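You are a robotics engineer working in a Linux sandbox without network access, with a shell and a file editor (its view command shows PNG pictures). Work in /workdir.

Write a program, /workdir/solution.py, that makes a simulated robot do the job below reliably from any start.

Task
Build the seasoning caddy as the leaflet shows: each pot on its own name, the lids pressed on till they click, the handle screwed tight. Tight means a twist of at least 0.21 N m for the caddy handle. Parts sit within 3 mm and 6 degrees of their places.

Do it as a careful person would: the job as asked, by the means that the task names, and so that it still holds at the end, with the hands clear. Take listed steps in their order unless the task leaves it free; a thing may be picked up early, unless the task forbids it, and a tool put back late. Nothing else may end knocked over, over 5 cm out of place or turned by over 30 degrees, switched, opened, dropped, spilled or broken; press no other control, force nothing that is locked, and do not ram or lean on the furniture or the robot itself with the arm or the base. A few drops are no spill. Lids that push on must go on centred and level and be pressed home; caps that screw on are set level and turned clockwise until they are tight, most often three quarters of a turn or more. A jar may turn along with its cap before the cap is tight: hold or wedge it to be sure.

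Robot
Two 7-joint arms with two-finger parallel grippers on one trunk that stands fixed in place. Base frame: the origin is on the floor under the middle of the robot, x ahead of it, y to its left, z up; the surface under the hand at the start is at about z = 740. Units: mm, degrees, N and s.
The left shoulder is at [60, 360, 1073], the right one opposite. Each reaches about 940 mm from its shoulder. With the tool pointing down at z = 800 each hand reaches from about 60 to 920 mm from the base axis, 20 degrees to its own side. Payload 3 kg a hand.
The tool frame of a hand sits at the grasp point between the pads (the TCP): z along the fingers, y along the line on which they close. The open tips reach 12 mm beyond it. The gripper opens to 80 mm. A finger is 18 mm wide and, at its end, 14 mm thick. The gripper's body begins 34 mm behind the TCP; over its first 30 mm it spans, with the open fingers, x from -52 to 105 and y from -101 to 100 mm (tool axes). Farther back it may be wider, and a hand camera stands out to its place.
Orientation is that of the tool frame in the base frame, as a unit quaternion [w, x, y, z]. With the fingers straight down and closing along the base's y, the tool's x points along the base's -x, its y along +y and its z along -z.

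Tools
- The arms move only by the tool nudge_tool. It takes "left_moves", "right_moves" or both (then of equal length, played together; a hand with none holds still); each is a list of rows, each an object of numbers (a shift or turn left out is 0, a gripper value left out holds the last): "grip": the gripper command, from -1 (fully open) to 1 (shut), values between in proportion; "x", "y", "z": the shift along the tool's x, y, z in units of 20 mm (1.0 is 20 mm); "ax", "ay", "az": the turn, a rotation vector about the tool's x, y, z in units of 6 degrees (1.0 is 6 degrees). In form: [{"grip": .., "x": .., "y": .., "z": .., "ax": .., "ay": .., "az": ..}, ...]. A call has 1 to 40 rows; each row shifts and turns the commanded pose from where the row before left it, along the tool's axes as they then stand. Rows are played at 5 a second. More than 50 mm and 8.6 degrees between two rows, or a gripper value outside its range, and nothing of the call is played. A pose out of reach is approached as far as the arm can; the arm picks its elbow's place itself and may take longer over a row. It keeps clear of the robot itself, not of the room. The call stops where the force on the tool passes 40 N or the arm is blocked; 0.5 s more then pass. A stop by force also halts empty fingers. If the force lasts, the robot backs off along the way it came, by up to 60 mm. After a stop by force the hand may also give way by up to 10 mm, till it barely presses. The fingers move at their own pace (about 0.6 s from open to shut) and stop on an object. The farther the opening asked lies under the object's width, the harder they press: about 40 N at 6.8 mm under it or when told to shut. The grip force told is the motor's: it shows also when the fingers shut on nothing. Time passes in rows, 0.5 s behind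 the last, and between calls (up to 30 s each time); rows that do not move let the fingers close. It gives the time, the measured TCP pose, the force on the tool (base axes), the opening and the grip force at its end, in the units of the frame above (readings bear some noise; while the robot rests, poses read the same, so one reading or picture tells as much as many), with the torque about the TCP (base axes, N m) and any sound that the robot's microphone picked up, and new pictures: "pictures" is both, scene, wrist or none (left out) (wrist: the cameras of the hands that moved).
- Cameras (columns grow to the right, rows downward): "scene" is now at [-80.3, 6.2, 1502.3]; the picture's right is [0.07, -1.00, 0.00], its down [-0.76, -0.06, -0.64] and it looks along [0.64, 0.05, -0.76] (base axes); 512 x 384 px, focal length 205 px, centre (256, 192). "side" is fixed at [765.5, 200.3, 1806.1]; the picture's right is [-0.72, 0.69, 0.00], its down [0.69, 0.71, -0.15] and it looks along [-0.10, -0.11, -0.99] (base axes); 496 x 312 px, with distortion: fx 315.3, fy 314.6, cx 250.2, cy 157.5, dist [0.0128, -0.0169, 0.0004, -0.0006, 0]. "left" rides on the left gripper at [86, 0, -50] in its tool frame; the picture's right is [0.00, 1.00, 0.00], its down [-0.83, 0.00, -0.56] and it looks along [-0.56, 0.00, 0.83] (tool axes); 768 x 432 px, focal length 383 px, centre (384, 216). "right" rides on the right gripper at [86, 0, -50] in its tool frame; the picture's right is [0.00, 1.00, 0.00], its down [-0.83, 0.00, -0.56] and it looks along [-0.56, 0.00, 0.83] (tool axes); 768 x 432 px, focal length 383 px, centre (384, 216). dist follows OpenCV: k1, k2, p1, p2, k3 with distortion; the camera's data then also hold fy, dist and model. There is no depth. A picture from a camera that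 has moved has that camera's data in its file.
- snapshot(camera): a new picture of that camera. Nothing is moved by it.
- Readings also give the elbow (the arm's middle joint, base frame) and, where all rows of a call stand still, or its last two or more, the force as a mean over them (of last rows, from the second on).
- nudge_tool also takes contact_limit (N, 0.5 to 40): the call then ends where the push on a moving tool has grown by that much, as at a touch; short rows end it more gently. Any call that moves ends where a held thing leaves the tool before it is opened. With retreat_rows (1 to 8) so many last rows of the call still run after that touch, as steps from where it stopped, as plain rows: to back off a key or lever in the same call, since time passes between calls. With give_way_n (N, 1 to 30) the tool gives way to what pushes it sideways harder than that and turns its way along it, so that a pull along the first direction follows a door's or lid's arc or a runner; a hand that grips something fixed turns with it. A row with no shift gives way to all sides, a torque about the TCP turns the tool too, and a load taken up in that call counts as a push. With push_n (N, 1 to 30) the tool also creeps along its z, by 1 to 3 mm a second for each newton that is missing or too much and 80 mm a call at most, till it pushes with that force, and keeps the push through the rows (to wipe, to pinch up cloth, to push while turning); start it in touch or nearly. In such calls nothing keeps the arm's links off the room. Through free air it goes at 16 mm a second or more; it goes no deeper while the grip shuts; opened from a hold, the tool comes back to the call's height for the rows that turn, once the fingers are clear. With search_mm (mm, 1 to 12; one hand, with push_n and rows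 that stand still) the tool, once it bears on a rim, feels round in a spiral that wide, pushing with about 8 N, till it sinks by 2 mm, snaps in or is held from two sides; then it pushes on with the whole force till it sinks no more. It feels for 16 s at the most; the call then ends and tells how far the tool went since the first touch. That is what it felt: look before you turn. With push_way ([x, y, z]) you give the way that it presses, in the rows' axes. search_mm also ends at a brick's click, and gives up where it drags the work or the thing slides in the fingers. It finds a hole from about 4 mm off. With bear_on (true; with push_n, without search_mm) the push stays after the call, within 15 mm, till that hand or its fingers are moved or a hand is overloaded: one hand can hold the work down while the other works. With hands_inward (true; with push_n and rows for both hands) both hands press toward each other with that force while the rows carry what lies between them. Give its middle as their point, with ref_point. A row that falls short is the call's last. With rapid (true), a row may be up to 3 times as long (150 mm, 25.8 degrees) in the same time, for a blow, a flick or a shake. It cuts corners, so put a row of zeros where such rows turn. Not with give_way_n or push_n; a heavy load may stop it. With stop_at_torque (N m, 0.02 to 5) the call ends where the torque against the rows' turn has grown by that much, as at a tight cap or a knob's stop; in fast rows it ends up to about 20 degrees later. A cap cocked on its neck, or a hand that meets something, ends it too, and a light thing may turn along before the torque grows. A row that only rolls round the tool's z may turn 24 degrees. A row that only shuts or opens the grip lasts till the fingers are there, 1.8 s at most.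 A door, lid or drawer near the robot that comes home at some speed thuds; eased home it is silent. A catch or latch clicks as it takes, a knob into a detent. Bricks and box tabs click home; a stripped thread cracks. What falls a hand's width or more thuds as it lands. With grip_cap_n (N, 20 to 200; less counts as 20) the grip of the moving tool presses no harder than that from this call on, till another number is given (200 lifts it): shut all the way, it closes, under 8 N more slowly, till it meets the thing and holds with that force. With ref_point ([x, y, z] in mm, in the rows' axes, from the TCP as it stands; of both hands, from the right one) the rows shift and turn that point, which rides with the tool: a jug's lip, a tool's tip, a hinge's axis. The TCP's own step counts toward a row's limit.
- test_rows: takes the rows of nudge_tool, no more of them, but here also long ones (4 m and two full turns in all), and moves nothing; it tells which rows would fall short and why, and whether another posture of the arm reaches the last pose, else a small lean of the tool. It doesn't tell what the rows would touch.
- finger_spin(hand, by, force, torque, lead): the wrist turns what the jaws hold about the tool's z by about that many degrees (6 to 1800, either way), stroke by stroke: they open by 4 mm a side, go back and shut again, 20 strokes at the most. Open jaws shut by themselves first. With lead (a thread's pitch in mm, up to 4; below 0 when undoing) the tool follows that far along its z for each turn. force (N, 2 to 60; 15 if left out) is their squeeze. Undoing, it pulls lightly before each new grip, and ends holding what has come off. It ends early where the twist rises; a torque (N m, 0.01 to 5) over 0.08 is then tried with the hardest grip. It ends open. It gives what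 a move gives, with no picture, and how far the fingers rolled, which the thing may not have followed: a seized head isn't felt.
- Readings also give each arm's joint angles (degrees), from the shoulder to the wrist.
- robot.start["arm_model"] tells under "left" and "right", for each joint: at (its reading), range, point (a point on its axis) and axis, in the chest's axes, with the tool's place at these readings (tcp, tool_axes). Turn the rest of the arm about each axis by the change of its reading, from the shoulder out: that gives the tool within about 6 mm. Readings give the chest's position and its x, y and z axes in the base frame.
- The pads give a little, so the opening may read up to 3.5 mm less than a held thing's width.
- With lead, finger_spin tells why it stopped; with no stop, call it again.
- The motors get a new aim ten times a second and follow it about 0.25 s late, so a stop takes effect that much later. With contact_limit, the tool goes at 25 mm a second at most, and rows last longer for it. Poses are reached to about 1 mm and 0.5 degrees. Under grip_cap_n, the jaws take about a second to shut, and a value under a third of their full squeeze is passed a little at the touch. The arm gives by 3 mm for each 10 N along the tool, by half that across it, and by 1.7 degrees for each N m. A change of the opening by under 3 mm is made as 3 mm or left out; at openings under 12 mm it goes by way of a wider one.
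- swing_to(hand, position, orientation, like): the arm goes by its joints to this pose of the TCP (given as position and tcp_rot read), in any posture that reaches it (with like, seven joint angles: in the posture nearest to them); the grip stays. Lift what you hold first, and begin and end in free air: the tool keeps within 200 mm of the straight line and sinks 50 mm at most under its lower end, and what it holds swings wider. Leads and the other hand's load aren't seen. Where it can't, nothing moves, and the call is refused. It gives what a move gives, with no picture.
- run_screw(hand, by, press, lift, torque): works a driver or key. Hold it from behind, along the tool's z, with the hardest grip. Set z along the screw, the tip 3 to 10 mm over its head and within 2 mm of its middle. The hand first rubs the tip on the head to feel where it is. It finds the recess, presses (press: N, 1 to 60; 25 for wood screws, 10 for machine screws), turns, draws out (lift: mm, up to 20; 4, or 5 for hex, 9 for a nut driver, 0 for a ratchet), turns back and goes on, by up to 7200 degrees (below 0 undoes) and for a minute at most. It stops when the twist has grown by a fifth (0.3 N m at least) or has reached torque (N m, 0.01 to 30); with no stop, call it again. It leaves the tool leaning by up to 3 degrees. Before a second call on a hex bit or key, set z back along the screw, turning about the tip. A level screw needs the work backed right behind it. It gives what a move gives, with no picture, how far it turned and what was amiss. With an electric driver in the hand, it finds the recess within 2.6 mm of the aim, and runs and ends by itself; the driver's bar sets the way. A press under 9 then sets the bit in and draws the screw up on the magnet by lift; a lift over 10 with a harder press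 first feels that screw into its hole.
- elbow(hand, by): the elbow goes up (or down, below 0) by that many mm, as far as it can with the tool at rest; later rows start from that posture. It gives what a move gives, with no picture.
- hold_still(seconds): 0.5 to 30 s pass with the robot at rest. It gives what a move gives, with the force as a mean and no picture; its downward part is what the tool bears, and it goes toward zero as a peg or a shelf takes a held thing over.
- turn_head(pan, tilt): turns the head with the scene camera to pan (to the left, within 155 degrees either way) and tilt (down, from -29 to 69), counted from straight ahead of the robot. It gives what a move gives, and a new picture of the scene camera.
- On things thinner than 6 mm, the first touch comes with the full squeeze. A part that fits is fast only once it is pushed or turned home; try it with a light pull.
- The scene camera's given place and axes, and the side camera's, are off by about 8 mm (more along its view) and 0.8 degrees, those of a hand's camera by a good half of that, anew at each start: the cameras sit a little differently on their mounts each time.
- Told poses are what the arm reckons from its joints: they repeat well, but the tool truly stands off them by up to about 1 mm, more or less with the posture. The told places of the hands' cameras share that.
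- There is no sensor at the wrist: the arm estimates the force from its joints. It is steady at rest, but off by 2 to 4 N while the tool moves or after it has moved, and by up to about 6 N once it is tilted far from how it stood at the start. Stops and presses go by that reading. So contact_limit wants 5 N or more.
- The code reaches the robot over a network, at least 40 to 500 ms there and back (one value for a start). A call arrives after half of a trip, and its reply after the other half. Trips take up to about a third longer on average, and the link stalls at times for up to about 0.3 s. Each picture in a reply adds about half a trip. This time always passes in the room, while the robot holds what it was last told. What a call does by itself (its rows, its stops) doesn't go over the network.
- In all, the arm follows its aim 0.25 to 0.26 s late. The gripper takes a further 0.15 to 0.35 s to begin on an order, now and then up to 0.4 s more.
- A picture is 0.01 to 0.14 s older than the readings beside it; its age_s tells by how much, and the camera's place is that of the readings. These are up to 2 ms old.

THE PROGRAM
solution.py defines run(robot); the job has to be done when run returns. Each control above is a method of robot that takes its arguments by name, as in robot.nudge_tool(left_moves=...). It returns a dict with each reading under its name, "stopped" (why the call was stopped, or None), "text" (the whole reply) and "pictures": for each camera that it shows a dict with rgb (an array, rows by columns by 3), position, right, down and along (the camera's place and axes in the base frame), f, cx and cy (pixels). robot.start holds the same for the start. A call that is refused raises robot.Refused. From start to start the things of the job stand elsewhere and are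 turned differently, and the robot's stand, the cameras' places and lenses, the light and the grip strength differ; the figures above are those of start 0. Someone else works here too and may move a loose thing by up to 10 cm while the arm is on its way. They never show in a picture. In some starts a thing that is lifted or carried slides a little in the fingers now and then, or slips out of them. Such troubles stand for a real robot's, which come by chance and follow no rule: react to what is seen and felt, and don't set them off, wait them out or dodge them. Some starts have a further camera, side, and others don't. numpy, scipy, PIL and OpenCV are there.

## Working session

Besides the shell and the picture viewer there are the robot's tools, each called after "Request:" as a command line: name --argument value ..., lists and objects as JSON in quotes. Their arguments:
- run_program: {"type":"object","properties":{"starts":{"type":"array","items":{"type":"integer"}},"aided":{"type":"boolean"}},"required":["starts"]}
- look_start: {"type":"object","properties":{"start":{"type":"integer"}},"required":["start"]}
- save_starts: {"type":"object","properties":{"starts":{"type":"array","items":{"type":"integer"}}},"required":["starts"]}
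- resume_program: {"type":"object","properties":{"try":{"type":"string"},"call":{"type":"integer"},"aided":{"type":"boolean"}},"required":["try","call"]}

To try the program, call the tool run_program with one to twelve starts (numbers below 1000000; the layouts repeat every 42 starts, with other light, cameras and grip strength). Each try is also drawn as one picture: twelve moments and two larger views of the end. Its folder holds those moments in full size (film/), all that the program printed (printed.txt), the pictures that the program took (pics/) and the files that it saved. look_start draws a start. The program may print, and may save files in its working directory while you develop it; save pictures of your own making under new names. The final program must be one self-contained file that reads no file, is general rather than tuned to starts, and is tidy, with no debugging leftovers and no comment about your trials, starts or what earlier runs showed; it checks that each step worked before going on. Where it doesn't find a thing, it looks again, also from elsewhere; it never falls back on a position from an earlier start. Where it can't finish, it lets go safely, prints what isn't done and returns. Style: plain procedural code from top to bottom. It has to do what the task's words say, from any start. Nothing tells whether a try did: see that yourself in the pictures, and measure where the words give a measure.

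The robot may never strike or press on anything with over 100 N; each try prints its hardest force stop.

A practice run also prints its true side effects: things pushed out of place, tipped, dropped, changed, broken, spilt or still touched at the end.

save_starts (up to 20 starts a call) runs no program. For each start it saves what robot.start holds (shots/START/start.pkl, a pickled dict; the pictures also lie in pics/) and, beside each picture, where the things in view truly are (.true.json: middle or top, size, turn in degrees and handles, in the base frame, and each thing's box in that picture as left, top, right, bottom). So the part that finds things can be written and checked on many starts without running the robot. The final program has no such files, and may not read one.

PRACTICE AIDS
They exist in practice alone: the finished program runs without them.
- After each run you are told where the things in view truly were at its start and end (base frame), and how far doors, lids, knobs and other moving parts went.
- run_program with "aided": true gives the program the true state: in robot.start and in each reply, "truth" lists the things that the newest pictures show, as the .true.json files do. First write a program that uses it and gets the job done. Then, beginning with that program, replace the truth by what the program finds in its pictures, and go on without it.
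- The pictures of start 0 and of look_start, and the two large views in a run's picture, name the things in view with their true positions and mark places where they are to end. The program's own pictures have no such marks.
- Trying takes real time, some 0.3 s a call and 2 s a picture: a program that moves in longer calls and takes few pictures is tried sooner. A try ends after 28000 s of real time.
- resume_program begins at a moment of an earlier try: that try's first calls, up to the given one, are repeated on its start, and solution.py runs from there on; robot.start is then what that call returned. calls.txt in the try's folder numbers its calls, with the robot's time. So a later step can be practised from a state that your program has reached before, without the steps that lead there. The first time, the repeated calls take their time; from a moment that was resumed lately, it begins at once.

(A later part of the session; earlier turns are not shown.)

Request:
run_program --starts '[2,7,8,9,15,23,25,29]' --aided true

```text
start 2: the program ran to its end; ended at 101 s after 76 calls; force stops 0; side effects: none; picture: runs/014_start2/film.png
truly, at the start (base frame, mm): caddy base middle [496.0, 19.0, 766.0], turned -67.0 degrees; caddy well plate middle [760.0, -302.0, 741.0], turned -1.0 degrees; chilli seasoning pot middle [798.0, 272.0, 775.0], turned 67.0 degrees; sugar seasoning pot middle [577.0, 328.0, 775.0], turned -81.0 degrees; peanut seasoning pot middle [590.0, 243.0, 775.0], turned 104.0 degrees; herb seasoning pot middle [689.0, 107.0, 775.0], turned -97.0 degrees; seasoning pot lid middle [779.0, 129.0, 754.0], turned -65.0 degrees; seasoning pot lid middle [461.0, 209.0, 754.0], turned -160.0 degrees; seasoning pot lid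 middle [733.0, -79.0, 754.0], turned 120.0 degrees; seasoning pot lid middle [711.0, 23.0, 754.0], turned -31.0 degrees; caddy handle middle [674.0, -143.0, 760.0], turned 172.0 degrees; wooden plate rest middle [615.0, -210.0, 747.0], turned -97.0 degrees; wooden peg stand middle [620.0, -355.0, 751.0], turned -90.0 degrees
truly, at the end (base frame, mm): caddy base middle [496.0, 19.0, 766.0], turned -67.0 degrees; caddy well plate middle [760.0, -302.0, 741.0], turned -1.0 degrees; chilli seasoning pot middle [798.0, 272.0, 775.0], turned 67.0 degrees; sugar seasoning pot middle [577.0, 328.0, 775.0], turned -81.0 degrees; peanut seasoning pot middle [590.0, 243.0, 775.0], turned 104.0 degrees; herb seasoning pot middle [689.0, 107.0, 775.0], turned -97.0 degrees; seasoning pot lid middle [779.0, 129.0, 754.0], turned -65.0 degrees; seasoning pot lid middle [461.0, 209.0, 754.0], turned -160.0 degrees; seasoning pot lid middle [733.0, -79.0, 754.0], turned 120.0 degrees; seasoning pot lid middle [711.0, 23.0, 754.0], turned -31.0 degrees; caddy handle middle [674.0, -143.0, 760.0], turned 172.0 degrees; wooden peg stand middle [620.0, -355.0, 751.0], turned -90.0 degrees; wooden plate rest middle [615.0, -210.0, 747.0], turned -97.0 degrees
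off [ 1.3 -1.7 -0.3]
off [-1.8 -0.5  1.1]

start 7: the program ran to its end; ended at 99 s after 76 calls; force stops 0; side effects: none; picture: runs/014_start7/film.png
truly, at the start (base frame, mm): caddy base middle [720.0, 19.0, 766.0], turned -79.0 degrees; caddy well plate middle [680.0, -270.0, 755.0], turned -90.0 degrees; chilli seasoning pot middle [742.0, 252.0, 775.0], turned 159.0 degrees; sugar seasoning pot middle [526.0, 75.0, 775.0], turned 19.0 degrees; peanut seasoning pot middle [643.0, 265.0, 775.0], turned -122.0 degrees; herb seasoning pot middle [683.0, 364.0, 775.0], turned 95.0 degrees; seasoning pot lid middle [541.0, -194.0, 754.0], turned -179.0 degrees; seasoning pot lid middle [526.0, -104.0, 754.0], turned -7.0 degrees; seasoning pot lid middle [817.0, -189.0, 754.0], turned -104.0 degrees; seasoning pot lid middle [852.0, -400.0, 754.0], turned -58.0 degrees; caddy handle middle [651.0, -149.0, 755.0], turned -166.0 degrees; wooden plate rest middle [680.0, -270.0, 747.0], turned -90.0 degrees; wooden peg stand middle [670.0, -405.0, 751.0], turned -90.0 degrees
truly, at the end (base frame, mm): caddy base middle [720.0, 19.0, 766.0], turned -79.0 degrees; caddy well plate middle [680.0, -270.0, 755.0], turned -90.0 degrees; chilli seasoning pot middle [742.0, 252.0, 775.0], turned 159.0 degrees; sugar seasoning pot middle [526.0, 75.0, 775.0], turned 19.0 degrees; peanut seasoning pot middle [643.0, 265.0, 775.0], turned -122.0 degrees; herb seasoning pot middle [683.0, 364.0, 775.0], turned 95.0 degrees; seasoning pot lid middle [541.0, -194.0, 754.0], turned -179.0 degrees; seasoning pot lid middle [526.0, -104.0, 754.0], turned -7.0 degrees; seasoning pot lid middle [817.0, -189.0, 754.0], turned -104.0 degrees; seasoning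 pot lid middle [852.0, -400.0, 754.0], turned -58.0 degrees; caddy handle middle [651.0, -149.0, 755.0], turned -166.0 degrees; wooden peg stand middle [670.0, -405.0, 751.0], turned -90.0 degrees; wooden plate rest middle [680.0, -270.0, 747.0], turned -90.0 degrees

start 8: the program ran to its end; ended at 110 s after 76 calls; force stops 0; side effects: none; picture: runs/014_start8/film.png
truly, at the start (base frame, mm): caddy base middle [587.0, 31.0, 766.0], turned 112.0 degrees; caddy well plate middle [609.0, -193.0, 752.0], turned 99.0 degrees; chilli seasoning pot middle [713.0, 460.0, 775.0], turned 121.0 degrees; sugar seasoning pot middle [799.0, 317.0, 775.0], turned 99.0 degrees; peanut seasoning pot middle [617.0, 196.0, 775.0], turned 40.0 degrees; herb seasoning pot middle [755.0, 227.0, 775.0], turned 162.0 degrees; seasoning pot lid middle [612.0, 294.0, 754.0], turned 166.0 degrees; seasoning pot lid middle [441.0, 391.0, 754.0], turned -46.0 degrees; seasoning pot lid middle [784.0, 23.0, 754.0], turned 156.0 degrees; seasoning pot lid middle [837.0, -255.0, 754.0], turned -24.0 degrees; caddy handle middle [808.0, -430.0, 754.0], turned -80.0 degrees; wooden plate rest middle [684.0, -218.0, 747.0], turned -90.0 degrees; wooden peg stand middle [725.0, -370.0, 751.0], turned -111.0 degrees; caddy leaflet middle [954.0, 30.0, 873.0], turned -90.0 degrees
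truly, at the end (base frame, mm): caddy base middle [587.0, 31.0, 766.0], turned 112.0 degrees; caddy well plate middle [609.0, -193.0, 752.0], turned 99.0 degrees; chilli seasoning pot middle [713.0, 460.0, 775.0], turned 121.0 degrees; sugar seasoning pot middle [799.0, 317.0, 775.0], turned 99.0 degrees; peanut seasoning pot middle [617.0, 196.0, 775.0], turned 40.0 degrees; herb seasoning pot middle [755.0, 227.0, 775.0], turned 162.0 degrees; seasoning pot lid middle [612.0, 294.0, 754.0], turned 166.0 degrees; seasoning pot lid middle [441.0, 391.0, 754.0], turned -46.0 degrees; seasoning pot lid middle [784.0, 23.0, 754.0], turned 156.0 degrees; seasoning pot lid middle [837.0, -255.0, 754.0], turned -24.0 degrees; caddy handle middle [808.0, -430.0, 754.0], turned -80.0 degrees; wooden peg stand middle [725.0, -370.0, 751.0], turned -111.0 degrees

start 9: the program ran to its end; ended at 135 s after 76 calls; force stops 0; side effects: none; picture: runs/014_start9/film.png
truly, at the start (base frame, mm): caddy base middle [791.0, -71.0, 766.0], turned 86.0 degrees; caddy well plate middle [429.0, -151.0, 741.0], turned 124.0 degrees; chilli seasoning pot middle [617.0, 401.0, 775.0], turned 154.0 degrees; sugar seasoning pot middle [788.0, 80.0, 775.0], turned 52.0 degrees; peanut seasoning pot middle [549.0, 239.0, 775.0], turned -68.0 degrees; herb seasoning pot middle [630.0, -8.0, 775.0], turned -70.0 degrees; seasoning pot lid middle [768.0, 185.0, 754.0], turned 141.0 degrees; seasoning pot lid middle [655.0, 225.0, 754.0], turned -83.0 degrees; seasoning pot lid middle [885.0, -421.0, 754.0], turned -81.0 degrees; seasoning pot lid middle [623.0, -99.0, 754.0], turned 4.0 degrees; caddy handle middle [779.0, -231.0, 754.0], turned 10.0 degrees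; wooden plate rest middle [680.0, -270.0, 747.0], turned -90.0 degrees; wooden peg stand middle [670.0, -405.0, 751.0], turned -90.0 degrees
truly, at the end (base frame, mm): caddy base middle [791.0, -71.0, 766.0], turned 86.0 degrees; caddy well plate middle [429.0, -151.0, 741.0], turned 124.0 degrees; chilli seasoning pot middle [617.0, 401.0, 775.0], turned 154.0 degrees; sugar seasoning pot middle [788.0, 80.0, 775.0], turned 52.0 degrees; peanut seasoning pot middle [549.0, 239.0, 775.0], turned -68.0 degrees; herb seasoning pot middle [630.0, -8.0, 775.0], turned -70.0 degrees; seasoning pot lid middle [768.0, 185.0, 754.0], turned 141.0 degrees; seasoning pot lid middle [655.0, 225.0, 754.0], turned -83.0 degrees; seasoning pot lid middle [885.0, -421.0, 754.0], turned -81.0 degrees; seasoning pot lid middle [623.0, -99.0, 754.0], turned 4.0 degrees; caddy handle middle [779.0, -231.0, 754.0], turned 10.0 degrees; wooden peg stand middle [670.0, -405.0, 751.0], turned -90.0 degrees; wooden plate rest middle [680.0, -270.0, 747.0], turned -90.0 degrees
off [0.7 1.5 1.7]
off [-0.1 -1.6 -1.6]

start 15: the program ran to its end; ended at 81 s after 76 calls; force stops 0; side effects: none; picture: runs/014_start15/film.png
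truly, at the start (base frame, mm): caddy base middle [784.0, -78.0, 766.0], turned 75.0 degrees; caddy well plate middle [482.0, -283.0, 741.0], turned 73.0 degrees; chilli seasoning pot middle [851.0, 302.0, 775.0], turned -73.0 degrees; sugar seasoning pot middle [671.0, 82.0, 775.0], turned -24.0 degrees; peanut seasoning pot middle [581.0, 87.0, 775.0], turned -4.0 degrees; herb seasoning pot middle [471.0, 95.0, 775.0], turned -133.0 degrees; seasoning pot lid middle [609.0, 357.0, 754.0], turned 98.0 degrees; seasoning pot lid middle [658.0, 203.0, 754.0], turned -101.0 degrees; seasoning pot lid middle [839.0, -257.0, 754.0], turned -77.0 degrees; seasoning pot lid middle [929.0, -376.0, 754.0], turned -104.0 degrees; caddy handle middle [778.0, -413.0, 754.0], turned 24.0 degrees
truly, at the end (base frame, mm): caddy base middle [784.0, -78.0, 766.0], turned 75.0 degrees; caddy well plate middle [482.0, -283.0, 741.0], turned 73.0 degrees; chilli seasoning pot middle [851.0, 302.0, 775.0], turned -73.0 degrees; sugar seasoning pot middle [671.0, 82.0, 775.0], turned -24.0 degrees; peanut seasoning pot middle [581.0, 87.0, 775.0], turned -4.0 degrees; herb seasoning pot middle [471.0, 95.0, 775.0], turned -133.0 degrees; seasoning pot lid middle [609.0, 357.0, 754.0], turned 98.0 degrees; seasoning pot lid middle [658.0, 203.0, 754.0], turned -101.0 degrees; seasoning pot lid middle [839.0, -257.0, 754.0], turned -77.0 degrees; seasoning pot lid middle [929.0, -376.0, 754.0], turned -104.0 degrees; caddy handle middle [778.0, -413.0, 754.0], turned 24.0 degrees; wooden peg stand middle [670.0, -455.0, 751.0], turned -90.0 degrees; wooden plate rest middle [703.0, -313.0, 747.0], turned -107.0 degrees

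start 23: the program ran to its end; ended at 81 s after 76 calls; force stops 0; side effects: none; picture: runs/014_start23/film.png
truly, at the start (base frame, mm): caddy base middle [801.0, 42.0, 766.0], turned -84.0 degrees; caddy well plate middle [684.0, -168.0, 755.0], turned -89.0 degrees; chilli seasoning pot middle [607.0, 78.0, 775.0], turned -10.0 degrees; sugar seasoning pot middle [757.0, 261.0, 775.0], turned 80.0 degrees; peanut seasoning pot middle [716.0, 437.0, 775.0], turned 157.0 degrees; herb seasoning pot middle [640.0, 180.0, 775.0], turned 88.0 degrees; seasoning pot lid middle [511.0, 29.0, 754.0], turned 148.0 degrees; seasoning pot lid middle [831.0, 362.0, 754.0], turned -48.0 degrees; seasoning pot lid middle [607.0, -22.0, 754.0], turned -22.0 degrees; seasoning pot lid middle [848.0, -231.0, 754.0], turned 159.0 degrees; caddy handle middle [799.0, -276.0, 754.0], turned 94.0 degrees; wooden plate rest middle [684.0, -168.0, 747.0], turned -89.0 degrees; wooden peg stand middle [715.0, -350.0, 751.0], turned -71.0 degrees
truly, at the end (base frame, mm): caddy base middle [801.0, 42.0, 766.0], turned -84.0 degrees; caddy well plate middle [684.0, -168.0, 755.0], turned -89.0 degrees; chilli seasoning pot middle [607.0, 78.0, 775.0], turned -10.0 degrees; sugar seasoning pot middle [757.0, 261.0, 775.0], turned 80.0 degrees; peanut seasoning pot middle [716.0, 437.0, 775.0], turned 157.0 degrees; herb seasoning pot middle [640.0, 180.0, 775.0], turned 88.0 degrees; seasoning pot lid middle [511.0, 29.0, 754.0], turned 148.0 degrees; seasoning pot lid middle [831.0, 362.0, 754.0], turned -48.0 degrees; seasoning pot lid middle [607.0, -22.0, 754.0], turned -22.0 degrees; seasoning pot lid middle [848.0, -231.0, 754.0], turned 159.0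 degrees; caddy handle middle [799.0, -276.0, 754.0], turned 94.0 degrees; wooden peg stand middle [715.0, -350.0, 751.0], turned -71.0 degrees

start 25: the program ran to its end; ended at 82 s after 76 calls; force stops 0; side effects: none; picture: runs/014_start25/film.png
truly, at the start (base frame, mm): caddy base middle [670.0, 30.0, 766.0], turned -90.0 degrees; caddy well plate middle [735.0, -157.0, 751.0], turned 87.0 degrees; chilli seasoning pot middle [747.0, 200.0, 775.0], turned -81.0 degrees; sugar seasoning pot middle [544.0, 336.0, 775.0], turned 18.0 degrees; peanut seasoning pot middle [495.0, 159.0, 775.0], turned -80.0 degrees; herb seasoning pot middle [726.0, 359.0, 775.0], turned 160.0 degrees; seasoning pot lid middle [609.0, 207.0, 754.0], turned -169.0 degrees; seasoning pot lid middle [643.0, 358.0, 754.0], turned 166.0 degrees; seasoning pot lid middle [502.0, -115.0, 754.0], turned 137.0 degrees; seasoning pot lid middle [805.0, 25.0, 754.0], turned 51.0 degrees; caddy handle middle [449.0, -325.0, 754.0], turned -101.0 degrees; wooden peg stand middle [461.0, -268.0, 751.0], turned -51.0 degrees; wooden plate rest middle [630.0, -220.0, 747.0], turned -90.0 degrees
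truly, at the end (base frame, mm): caddy base middle [670.0, 30.0, 766.0], turned -90.0 degrees; caddy well plate middle [735.0, -157.0, 751.0], turned 87.0 degrees; chilli seasoning pot middle [747.0, 200.0, 775.0], turned -81.0 degrees; sugar seasoning pot middle [544.0, 336.0, 775.0], turned 18.0 degrees; peanut seasoning pot middle [495.0, 159.0, 775.0], turned -80.0 degrees; herb seasoning pot middle [726.0, 359.0, 775.0], turned 160.0 degrees; seasoning pot lid middle [609.0, 207.0, 754.0], turned -169.0 degrees; seasoning pot lid middle [643.0, 358.0, 754.0], turned 166.0 degrees; seasoning pot lid middle [502.0, -115.0, 754.0], turned 137.0 degrees; seasoning pot lid middle [805.0, 25.0, 754.0], turned 51.0 degrees; caddy handle middle [449.0, -325.0, 754.0], turned -101.0 degrees; wooden peg stand middle [461.0, -268.0, 751.0], turned -51.0 degrees; wooden plate rest middle [630.0, -220.0, 747.0], turned -90.0 degrees

start 29: the program ran to its end; ended at 103 s after 76 calls; force stops 0; side effects: none; picture: runs/014_start29/film.png
truly, at the start (base frame, mm): caddy base middle [478.0, 32.0, 766.0], turned 90.0 degrees; caddy well plate middle [587.0, -284.0, 755.0], turned -86.0 degrees; chilli seasoning pot middle [766.0, -95.0, 775.0], turned 71.0 degrees; sugar seasoning pot middle [699.0, 236.0, 775.0], turned -110.0 degrees; peanut seasoning pot middle [445.0, -139.0, 775.0], turned -123.0 degrees; herb seasoning pot middle [660.0, -40.0, 775.0], turned 147.0 degrees; seasoning pot lid middle [692.0, 351.0, 754.0], turned -75.0 degrees; seasoning pot lid middle [682.0, 96.0, 754.0], turned -32.0 degrees; seasoning pot lid middle [728.0, -199.0, 754.0], turned -66.0 degrees; seasoning pot lid middle [593.0, -128.0, 754.0],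 turned -75.0 degrees; caddy handle middle [459.0, -257.0, 762.0], turned -171.0 degrees; wooden plate rest middle [587.0, -284.0, 747.0], turned -86.0 degrees; wooden peg stand middle [620.0, -455.0, 751.0], turned -90.0 degrees
truly, at the end (base frame, mm): caddy base middle [478.0, 32.0, 766.0], turned 90.0 degrees; caddy well plate middle [587.0, -284.0, 755.0], turned -86.0 degrees; chilli seasoning pot middle [766.0, -95.0, 775.0], turned 71.0 degrees; sugar seasoning pot middle [699.0, 236.0, 775.0], turned -110.0 degrees; peanut seasoning pot middle [445.0, -139.0, 775.0], turned -123.0 degrees; herb seasoning pot middle [660.0, -40.0, 775.0], turned 147.0 degrees; seasoning pot lid middle [692.0, 351.0, 754.0], turned -75.0 degrees; seasoning pot lid middle [682.0, 96.0, 754.0], turned -32.0 degrees; seasoning pot lid middle [728.0, -199.0, 754.0], turned -66.0 degrees; seasoning pot lid middle [593.0, -128.0, 754.0], turned -75.0 degrees; caddy handle middle [459.0, -257.0, 762.0], turned -171.0 degrees; wooden plate rest middle [587.0, -284.0, 747.0], turned -86.0 degrees; wooden peg stand middle [620.0, -455.0, 751.0], turned -90.0 degrees
```

```bash
cd /workdir; ls runs
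```

```text
004_start0
005_start36
006_start36
007_start36
008_start36
009_start36
010_start36
011_start36
012_start36
013_start36
014_start15
014_start2
014_start23
014_start25
014_start29
014_start7
014_start8
014_start9
```

```bash
cd /workdir; ls; ls dev runs; cat dev/lib0.py; cat dev/v0.py
```

```text
dev
pics
runs
shots
solution.py
start0
dev:
cal36.npy
g1.py
g2.py
g3.py
lib0.py
m.png
m1.png
ml.py
mont.py
mp.py
ov.py
ov2.py
v0.py

runs:
004_start0
005_start36
006_start36
007_start36
008_start36
009_start36
010_start36
011_start36
012_start36
013_start36
014_start15
014_start2
014_start23
014_start25
014_start29
014_start7
014_start8
014_start9
import numpy as np, cv2, pickle, json
from scipy.spatial.transform import Rotation as Rot
S={}
def Rz(a): return Rot.from_euler('z',a,degrees=True).as_matrix()
def Ry(a): return Rot.from_euler('y',a,degrees=True).as_matrix()
def Rx(a): return Rot.from_euler('x',a,degrees=True).as_matrix()
DOWN=np.diag([-1.,1,-1])
def ori(yaw=0,pitch=0,roll=0): return Rz(yaw)@Ry(-pitch)@Rx(roll)@DOWN
def pose(h):
    r=S['r']; q=r[h+'_tcp_rot']
    return np.array(r[h+'_position'],float), Rot.from_quat([q[1],q[2],q[3],q[0]]).as_matrix()
def rows_to(p0,R0,p1,R1,step=40,turn=8,grip=None):
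    rv=Rot.from_matrix(R0.T@R1).as_rotvec(degrees=True)
    n=int(max(1,np.ceil(np.linalg.norm(p1-p0)/step),np.ceil(np.linalg.norm(rv)/turn)))
    rows=[];R=R0
    for i in range(n):
        d=R.T@(p1-p0)/n/20; a=rv/n/6
        row=dict(x=d[0],y=d[1],z=d[2],ax=a[0],ay=a[1],az=a[2])
        row={k:float(v) for k,v in row.items()}
        if grip is not None: row['grip']=grip
        rows.append(row); R=R@Rot.from_rotvec(rv/n,degrees=True).as_matrix()
    return rows
def nudge(h,rows,**k):
    r=S['robot'].nudge_tool(**{h+'_moves':rows},**k); S['r']=r; return r
def move(h,p,R=None,grip=None,step=40,turn=8,**k):
    p0,R0=pose(h); R=R0 if R is None else R; p=np.array(p,float)
    rows=rows_to(p0,R0,p,R,step,turn,grip)
    while rows:
        r=nudge(h,rows[:40],**k); rows=rows[40:]
        if r['stopped']: break
    p1,R1=pose(h)
    print('move',h,np.round(p,1),'err',np.round(p1-p,1),np.round(np.degrees(Rot.from_matrix(R.T@R1).magnitude()),2),r['stopped'],'F',r[h+'_contact_force'],'gap',r[h+'_finger_gap'],r[h+'_finger_force'],'J',r[h+'_joint angles'])
    return r
def snap(c,name=None):
    r=S['robot'].snapshot(camera=c)
    return r['pictures'][c]
def init(robot):
    S['robot']=robot; S['r']=robot.start
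def cam_pose(c,R):
    return np.array(c,float)-R@np.array([86,0,-50.])
LOG=[]
def snap(c,name=None):
    r=S['robot'].snapshot(camera=c)
    p=dict(r['pictures'][c]); p['cam']=c; p['name']=name
    p['read']={k:v for k,v in S['r'].items() if k not in('pictures','text','arm_model')}
    p['truth']=r.get('truth')
    LOG.append(p)
    return p
def dump(): pickle.dump(LOG,open('log.pkl','wb'))
def aim(target,dist,R):
    """TCP pose at which the camera has target at the picture's middle"""
    return cam_pose(np.array(target,float)-dist*(R@np.array([-.562,0,.827])),R)
def thing(name,r=None):
    return [t for t in (r or S['robot'].start)['truth'] if name in t['name']]
def rep(h,tag,r=None):
    r=r or S['r']; p,R=pose(h)
    ex=[l for l in r['text'].split('\n') if not l.startswith(('left_','right_','time_s','chest','head','left joints','right joints')) and l!=r['stopped']]
    print(tag,'t',r['time_s'],np.round(p,1),'F',r[h+'_contact_force'],'M',r[h+'_moment'],'gap',r[h+'_finger_gap'],r[h+'_finger_force'],(r['stopped'] or '')[:60],ex)
def go(h,p,R=None,grip=None,step=40,turn=8,**k):
    p0,R0=pose(h); R=R0 if R is None else R; p=np.array(p,float)
    rows=rows_to(p0,R0,p,R,step,turn,grip)
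    while rows:
        r=nudge(h,rows[:40],**k); rows=rows[40:]
        if r['stopped']:
            if 'as was asked' not in r['stopped']: print('STOP',r['text'][-400:])
            break
    return r
def fine(h,p,R=None):
    R=pose(h)[1] if R is None else R
    for i in range(3):
        go(h,p,R)
def G(w): return float(1-w/40)
def grip(h,w,**k): return nudge(h,[{'grip':G(w)}],**k)
def tr(name):
    r=S['robot'].snapshot(camera='scene'); print('   truth',[(t['centre'],t['yaw'],t['tilt']) for t in r['truth'] if name in t['name']])
CMD={}
def sync(h): CMD[h]=pose(h)
def go(h,p,R=None,grip=None,step=40,turn=8,**k):
    if h not in CMD: sync(h)
    p0,R0=CMD[h]; R=R0 if R is None else R; p=np.array(p,float)
    rows=rows_to(p0,R0,p,R,step,turn,grip)
    while rows:
        r=nudge(h,rows[:40],**k); rows=rows[40:]
        if r['stopped']:
            if 'as was asked' not in r['stopped']: print('STOP',r['text'][-400:])
            m,M=pose(h); d=p-p0; t=np.clip((m-p0)@d/(d@d+1e-9),0,1)
            CMD[h]=(p0+t*d,R) if 'as was asked' in r['stopped'] else (m,M)
            return r
    m,M=pose(h); g=.4 if np.linalg.norm(m-p)<2 else 1
    if g==1: print('off',np.round(m-p,1))
    CMD[h]=(p+g*(m-p),R@Rot.from_rotvec(g*Rot.from_matrix(R.T@M).as_rotvec()).as_matrix())
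    return r
def fine(h,p,R=None):
    for i in range(2): go(h,p,R)
def held(h): return S['r'][h+'_finger_gap']>5
import numpy as np, cv2, pickle
from scipy.spatial.transform import Rotation as Rot
from scipy.optimize import least_squares
from scipy import ndimage as ndi
def Rz(a): return Rot.from_euler('z',a,degrees=True).as_matrix()
def mk(p,cal=np.zeros(6)):
    R=np.c_[p['right'],p['down'],p['along']]; U,_,V=np.linalg.svd(R); R=U@V
    return dict(pos=p['position']+R@cal[:3],R=R@Rot.from_rotvec(cal[3:],degrees=True).as_matrix(),f=p['f'],c=np.array([p['cx']-.5,p['cy']-.5]),img=p['rgb'])
def proj(c,P):
    q=(P-c['pos'])@c['R']; return c['f']*q[...,:2]/q[...,2:]+c['c']
def rect(c,o,ex,ey,half,res):
    g=np.arange(-half,half+1e-6,res); X,Y=np.meshgrid(g,-g)
    uv=proj(c,o+X[...,None]*ex+Y[...,None]*ey).astype(np.float32)
    return cv2.remap(c['img'],uv[...,0],uv[...,1],cv2.INTER_CUBIC)
def circ(r,n=48,c=(0,0,0)):
    a=np.arange(n)*2*np.pi/n; N=np.c_[np.cos(a),np.sin(a),0*a]; return np.array(c)+r*N,N
def edges(c,P,N,w=6,feat=None):
    uv=proj(c,P); T=np.cross([0,0,1.],N) if N.shape[1]==3 else None
    t=proj(c,P+.1*T)-uv; t/=np.linalg.norm(t,axis=1)[:,None]; n=np.c_[t[:,1],-t[:,0]]
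    s=np.arange(-w,w+.01,.5); pts=(uv[:,None]+s[None,:,None]*n[:,None]).astype(np.float32)
    im=c['img'].astype(np.float32) if feat is None else feat
    pr=sum(cv2.remap(im,pts[...,0]+k*t[:,:1].astype(np.float32),pts[...,1]+k*t[:,1:].astype(np.float32),cv2.INTER_LINEAR) for k in(-1,0,1))/3
    g=ndi.gaussian_filter1d(pr,1.5,axis=1,order=1); g=np.linalg.norm(g,axis=2) if g.ndim==3 else abs(g)
    i=np.clip(g.argmax(1),1,len(s)-2); k=np.arange(len(i)); a,b,d=g[k,i-1],g[k,i],g[k,i+1]
    off=s[i]+.5*np.clip(.5*(a-d)/(a-2*b+d-1e-9),-1,1)
    ok=(uv[:,0]>w+2)&(uv[:,0]<766-w)&(uv[:,1]>w+2)&(uv[:,1]<430-w)&~((uv[:,1]>335)&((abs(uv[:,0]-384)>125)))
    return uv+off[:,None]*n,n,ok&(b>b.mean()*.3)
```

```bash
cd /workdir; cat solution.py | sed -n '/^def run/,$p'; cat dev/ml.py dev/mont.py dev/g2.py; cat dev/ov.py
```

```text
def run(robot):
    init(robot)
    T={t['name']+str(t['centre']):t for t in robot.start['truth']}
    for h,s in(('left',1),('right',-1)):
        go(h,[430,s*400,1075],ori())
    for h,s in(('left',1),('right',-1)):
        for x,y in((430,350),(640,350),(520,90)):
            look(h,[x,s*y,1075],ori(0,-10),'survey')
        b=np.array(thing('base')[0]['centre'][:2]); d=b-SH[h]; az=np.degrees(np.arctan2(d[1],d[0])); n=np.linalg.norm(d)
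        p=SH[h]+d*min(1,730/n)
        for y in(-80,0,80): look(h,[*p,905],ori(az+y),'cal')
        p=SH[h]+d*min(n-110,680)/n
        look(h,[*p,930],ori(az),'cal')
        for p in LOG:
            for t in p['truth']: T[t['name']+str(t['centre'])]=t
        for t in list(T.values()):
            c=np.array(t['centre']); d=c[:2]-SH[h]; n=np.linalg.norm(d); az=np.degrees(np.arctan2(d[1],d[0]))
            if (c[1]>0)==(s>0) and any(k in t['name'] for k in('pot','well','handle')):
                R=ori(az,max(0,(n-770)/3)); look(h,aim(c,230 if 'well' in t['name'] else 200,R)+[0,0,15],R,t['name'])
        go(h,[430,s*400,1075],ori())
    dump()
import sys,cv2,pickle
sys.path.insert(0,'/workdir/dev')
from mont import mont
L=pickle.load(open(sys.argv[1]+'/log.pkl','rb')); cols=int(sys.argv[2]); sc=float(sys.argv[3])
ims=[]
for i,p in enumerate(L):
    if p['name'] in sys.argv[4:] or str(i) in sys.argv[4:]:
        im=p['rgb'][::-1,::-1,::-1].copy() if p['cam'] in('left','right') else p['rgb'][:,:,::-1].copy()
        cv2.putText(im,f"{i} {p['name']}",(5,20),0,0.6,(0,255,255),2); ims.append(im)
mont(ims,cols,'/workdir/dev/m.png',sc)
import sys,pickle,numpy as np,cv2
def mont(ims,cols,out,scale=1):
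    h=max(i.shape[0] for i in ims); w=max(i.shape[1] for i in ims)
    rows=(len(ims)+cols-1)//cols
    M=np.zeros((rows*h,cols*w,3),np.uint8)
    for k,i in enumerate(ims):
        M[(k//cols)*h:(k//cols)*h+i.shape[0],(k%cols)*w:(k%cols)*w+i.shape[1]]=i
    if scale!=1: M=cv2.resize(M,None,fx=scale,fy=scale,interpolation=cv2.INTER_AREA if scale<1 else cv2.INTER_CUBIC)
    cv2.imwrite(out,M)
if __name__=='__main__':
    cam=sys.argv[1]; ss=[int(x) for x in sys.argv[2].split(',')]
    ims=[]
    for s in ss:
        st=pickle.load(open(f'shots/{s}/start.pkl','rb'))
        im=st['pictures'][cam]['rgb'][:,:,::-1].copy()
        cv2.putText(im,str(s),(5,20),0,0.7,(0,255,255),2)
        ims.append(im)
    mont(ims,int(sys.argv[3]),'dev/m.png')
from v0 import *
np.set_printoptions(precision=2,suppress=True,linewidth=170)
L=pickle.load(open('/workdir/runs/005_start36/log.pkl','rb'))
Q=[(1,1),(-1,1),(-1,-1),(1,-1)]
def model(kind,s,r):
    P,N=zip(*[circ(r,60,(a*s,b*s,0)) for a,b in Q]); P=list(P);N=list(N)
    t=np.linspace(-60,60,30)
    for k in range(4):
        R=Rz(90*k); P.append(np.c_[84+0*t,t,0*t]@R.T); N.append(np.tile(R[:,0],(30,1)))
    return np.vstack(P),np.vstack(N)
def T(x): return Rot.from_rotvec(x[3:6],degrees=True).as_matrix(),x[:3]
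res={}
for i,p in enumerate(L[:15]):
    c=mk(p); kind=p['name']
    x=np.r_[531,8,746,0,0,-114,42,26] if kind=='base' else np.r_[630,-220,757,0,0,-90,42,27.6]
    x=x.astype(float)
    for w in (10,6,3,3):
        P,N=model(kind,*x[6:]); R,t=T(x); e,n,ok=edges(c,P@R.T+t,N@R.T,w)
        def f(x):
            P,N=model(kind,*x[6:]); R,t=T(x); return ((proj(c,P@R.T+t)-e)*n).sum(1)[ok]
        o=least_squares(f,x,loss='cauchy',f_scale=.5); x=o.x
    R,t=T(x); res[i]=(R,t)
    print(i,kind,t,np.degrees(R[:2,2]),round(np.degrees(np.arctan2(R[1,0],R[0,0])),2),x[6:],np.median(abs(o.fun)).round(2))
# hand-eye
def f(z,pr=False):
    out=[]
    for i,(R,t) in res.items():
        c0=mk(L[i]); c1=mk(L[i],z[:6]); A=c1['R']@c0['R'].T
        R1=A@R; t1=c1['pos']+A@(t-c0['pos'])
        o=z[6:10] if L[i]['name']=='base' else z[10:14]
        d=np.r_[t1-o[:3],Rot.from_matrix(R1@Rz(o[3]).T).as_rotvec(degrees=True)]
        if pr: print(i,d)
        out+=list(d*[1,1,1,3,3,5])
    return out
o=least_squares(f,np.r_[np.zeros(6),531,8,746,-114,630,-220,757,-90]); print(o.x); f(o.x,True)
np.save('cal36.npy',o.x[:6])
def f2(z):
    out=[]
    for i,(R,t) in res.items():
        c0=mk(L[i]); c1=mk(L[i],z[:6]); A=c1['R']@c0['R'].T
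        b=L[i]['name']=='base'
        R1=A@R; t1=c1['pos']+A@(t-c0['pos'])*(z[14] if b else 1)
        o=z[6:10] if b else z[10:14]
        d=np.r_[t1-o[:3],Rot.from_matrix(R1@Rz(o[3]).T).as_rotvec(degrees=True)]
        out+=list(d*[1,1,1,3,3,5])
    return out
print(least_squares(f2,np.r_[o.x,1]).x*np.r_[np.ones(14),100])
import json,pickle,glob,numpy as np
for s in range(40):
    th={}
    st=pickle.load(open(f'shots/{s}/start.pkl','rb'))
    al=[]
    for f in glob.glob(f'shots/{s}/pics/*.true.json'):
        for t in json.load(open(f))['things']:
            k=(t['name'],tuple(t['centre']))
            if k not in th: th[k]=t
    print(s,list(st['pictures']),st['left_position'],st['right_position'],st['head pan, tilt'] if 'head pan, tilt' in st else '')
    print('   ','; '.join(f"{k[0].replace('seasoning ','').replace('caddy ','').replace('wooden ','')} {[int(x) for x in k[1]]} y{int(t['yaw'])}" for k,t in sorted(th.items())))
```

```bash
cd /workdir; python3 dev/ml.py runs/014_start7 3 0.66 survey cal; python3 - <<'E'
import pickle
L=pickle.load(open('runs/014_start7/log.pkl','rb'))
for i,p in enumerate(L): print(i,p['cam'],p['name'],p['position'])
print(L[0].keys()); print(L[0]['truth'][0]); print(L[0]['read'].keys())
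E
```

```text
0 left survey [ 353.7  348.7 1139.8]
1 left survey [ 564.1  349.1 1139.8]
2 left survey [ 444.3   89.  1139.7]
3 left cal [734.2 105.5 955. ]
4 left cal [632.   63.2 955.8]
5 left cal [656.4 -45.3 955.5]
6 left cal [545.4 107.5 979.9]
7 left chilli seasoning pot [630.7 268.7 956.7]
8 left sugar seasoning pot [430.  132.6 955.3]
9 left peanut seasoning pot [531.5 282.  956.1]
10 left herb seasoning pot [569.4 361.7 955.4]
11 right survey [ 354.1 -349.7 1139.1]
12 right survey [ 564.6 -349.6 1138. ]
13 right survey [ 443.7  -89.7 1138.8]
14 right cal [637.   71.  954.2]
15 right cal [619.2 -39.8 954.9]
16 right cal [722.2 -77.  954.6]
17 right cal [550.3 -77.6 980.7]
18 right caddy well plate [ 552.7 -288.4  960.1]
19 right seasoning pot lid [ 435.1 -231.3  934.4]
20 right seasoning pot lid [ 427.6 -158.1  933.8]
21 right seasoning pot lid [ 701.6 -215.3  930.2]
22 right seasoning pot lid [ 719.2 -394.   916.6]
23 right caddy handle [ 545.8 -185.8  934.2]
dict_keys(['position', 'right', 'down', 'along', 'f', 'cx', 'cy', 'age_s', 'rgb', 'cam', 'name', 'read', 'truth'])
{'name': 'caddy base', 'centre': [720.0, 19.0, 766.0], 'size': [168.0, 168.0, 52.0], 'yaw': -79.0, 'tilt': 0, 'foot_top_z': [740.0, 792.0]}
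dict_keys(['stopped', 'time_s', 'left_position', 'left_tcp_rot', 'left_contact_force', 'left_mean force', 'left_moment', 'left_finger_gap', 'left_finger_force', 'left_joint angles', 'left_elbow', 'right_position', 'right_tcp_rot', 'right_contact_force', 'right_mean force', 'right_moment', 'right_finger_gap', 'right_finger_force', 'right_joint angles', 'right_elbow', "left joints allow a turn about the tool's z of", 'chest position', 'chest axes', 'head pan, tilt', 'truth'])
```

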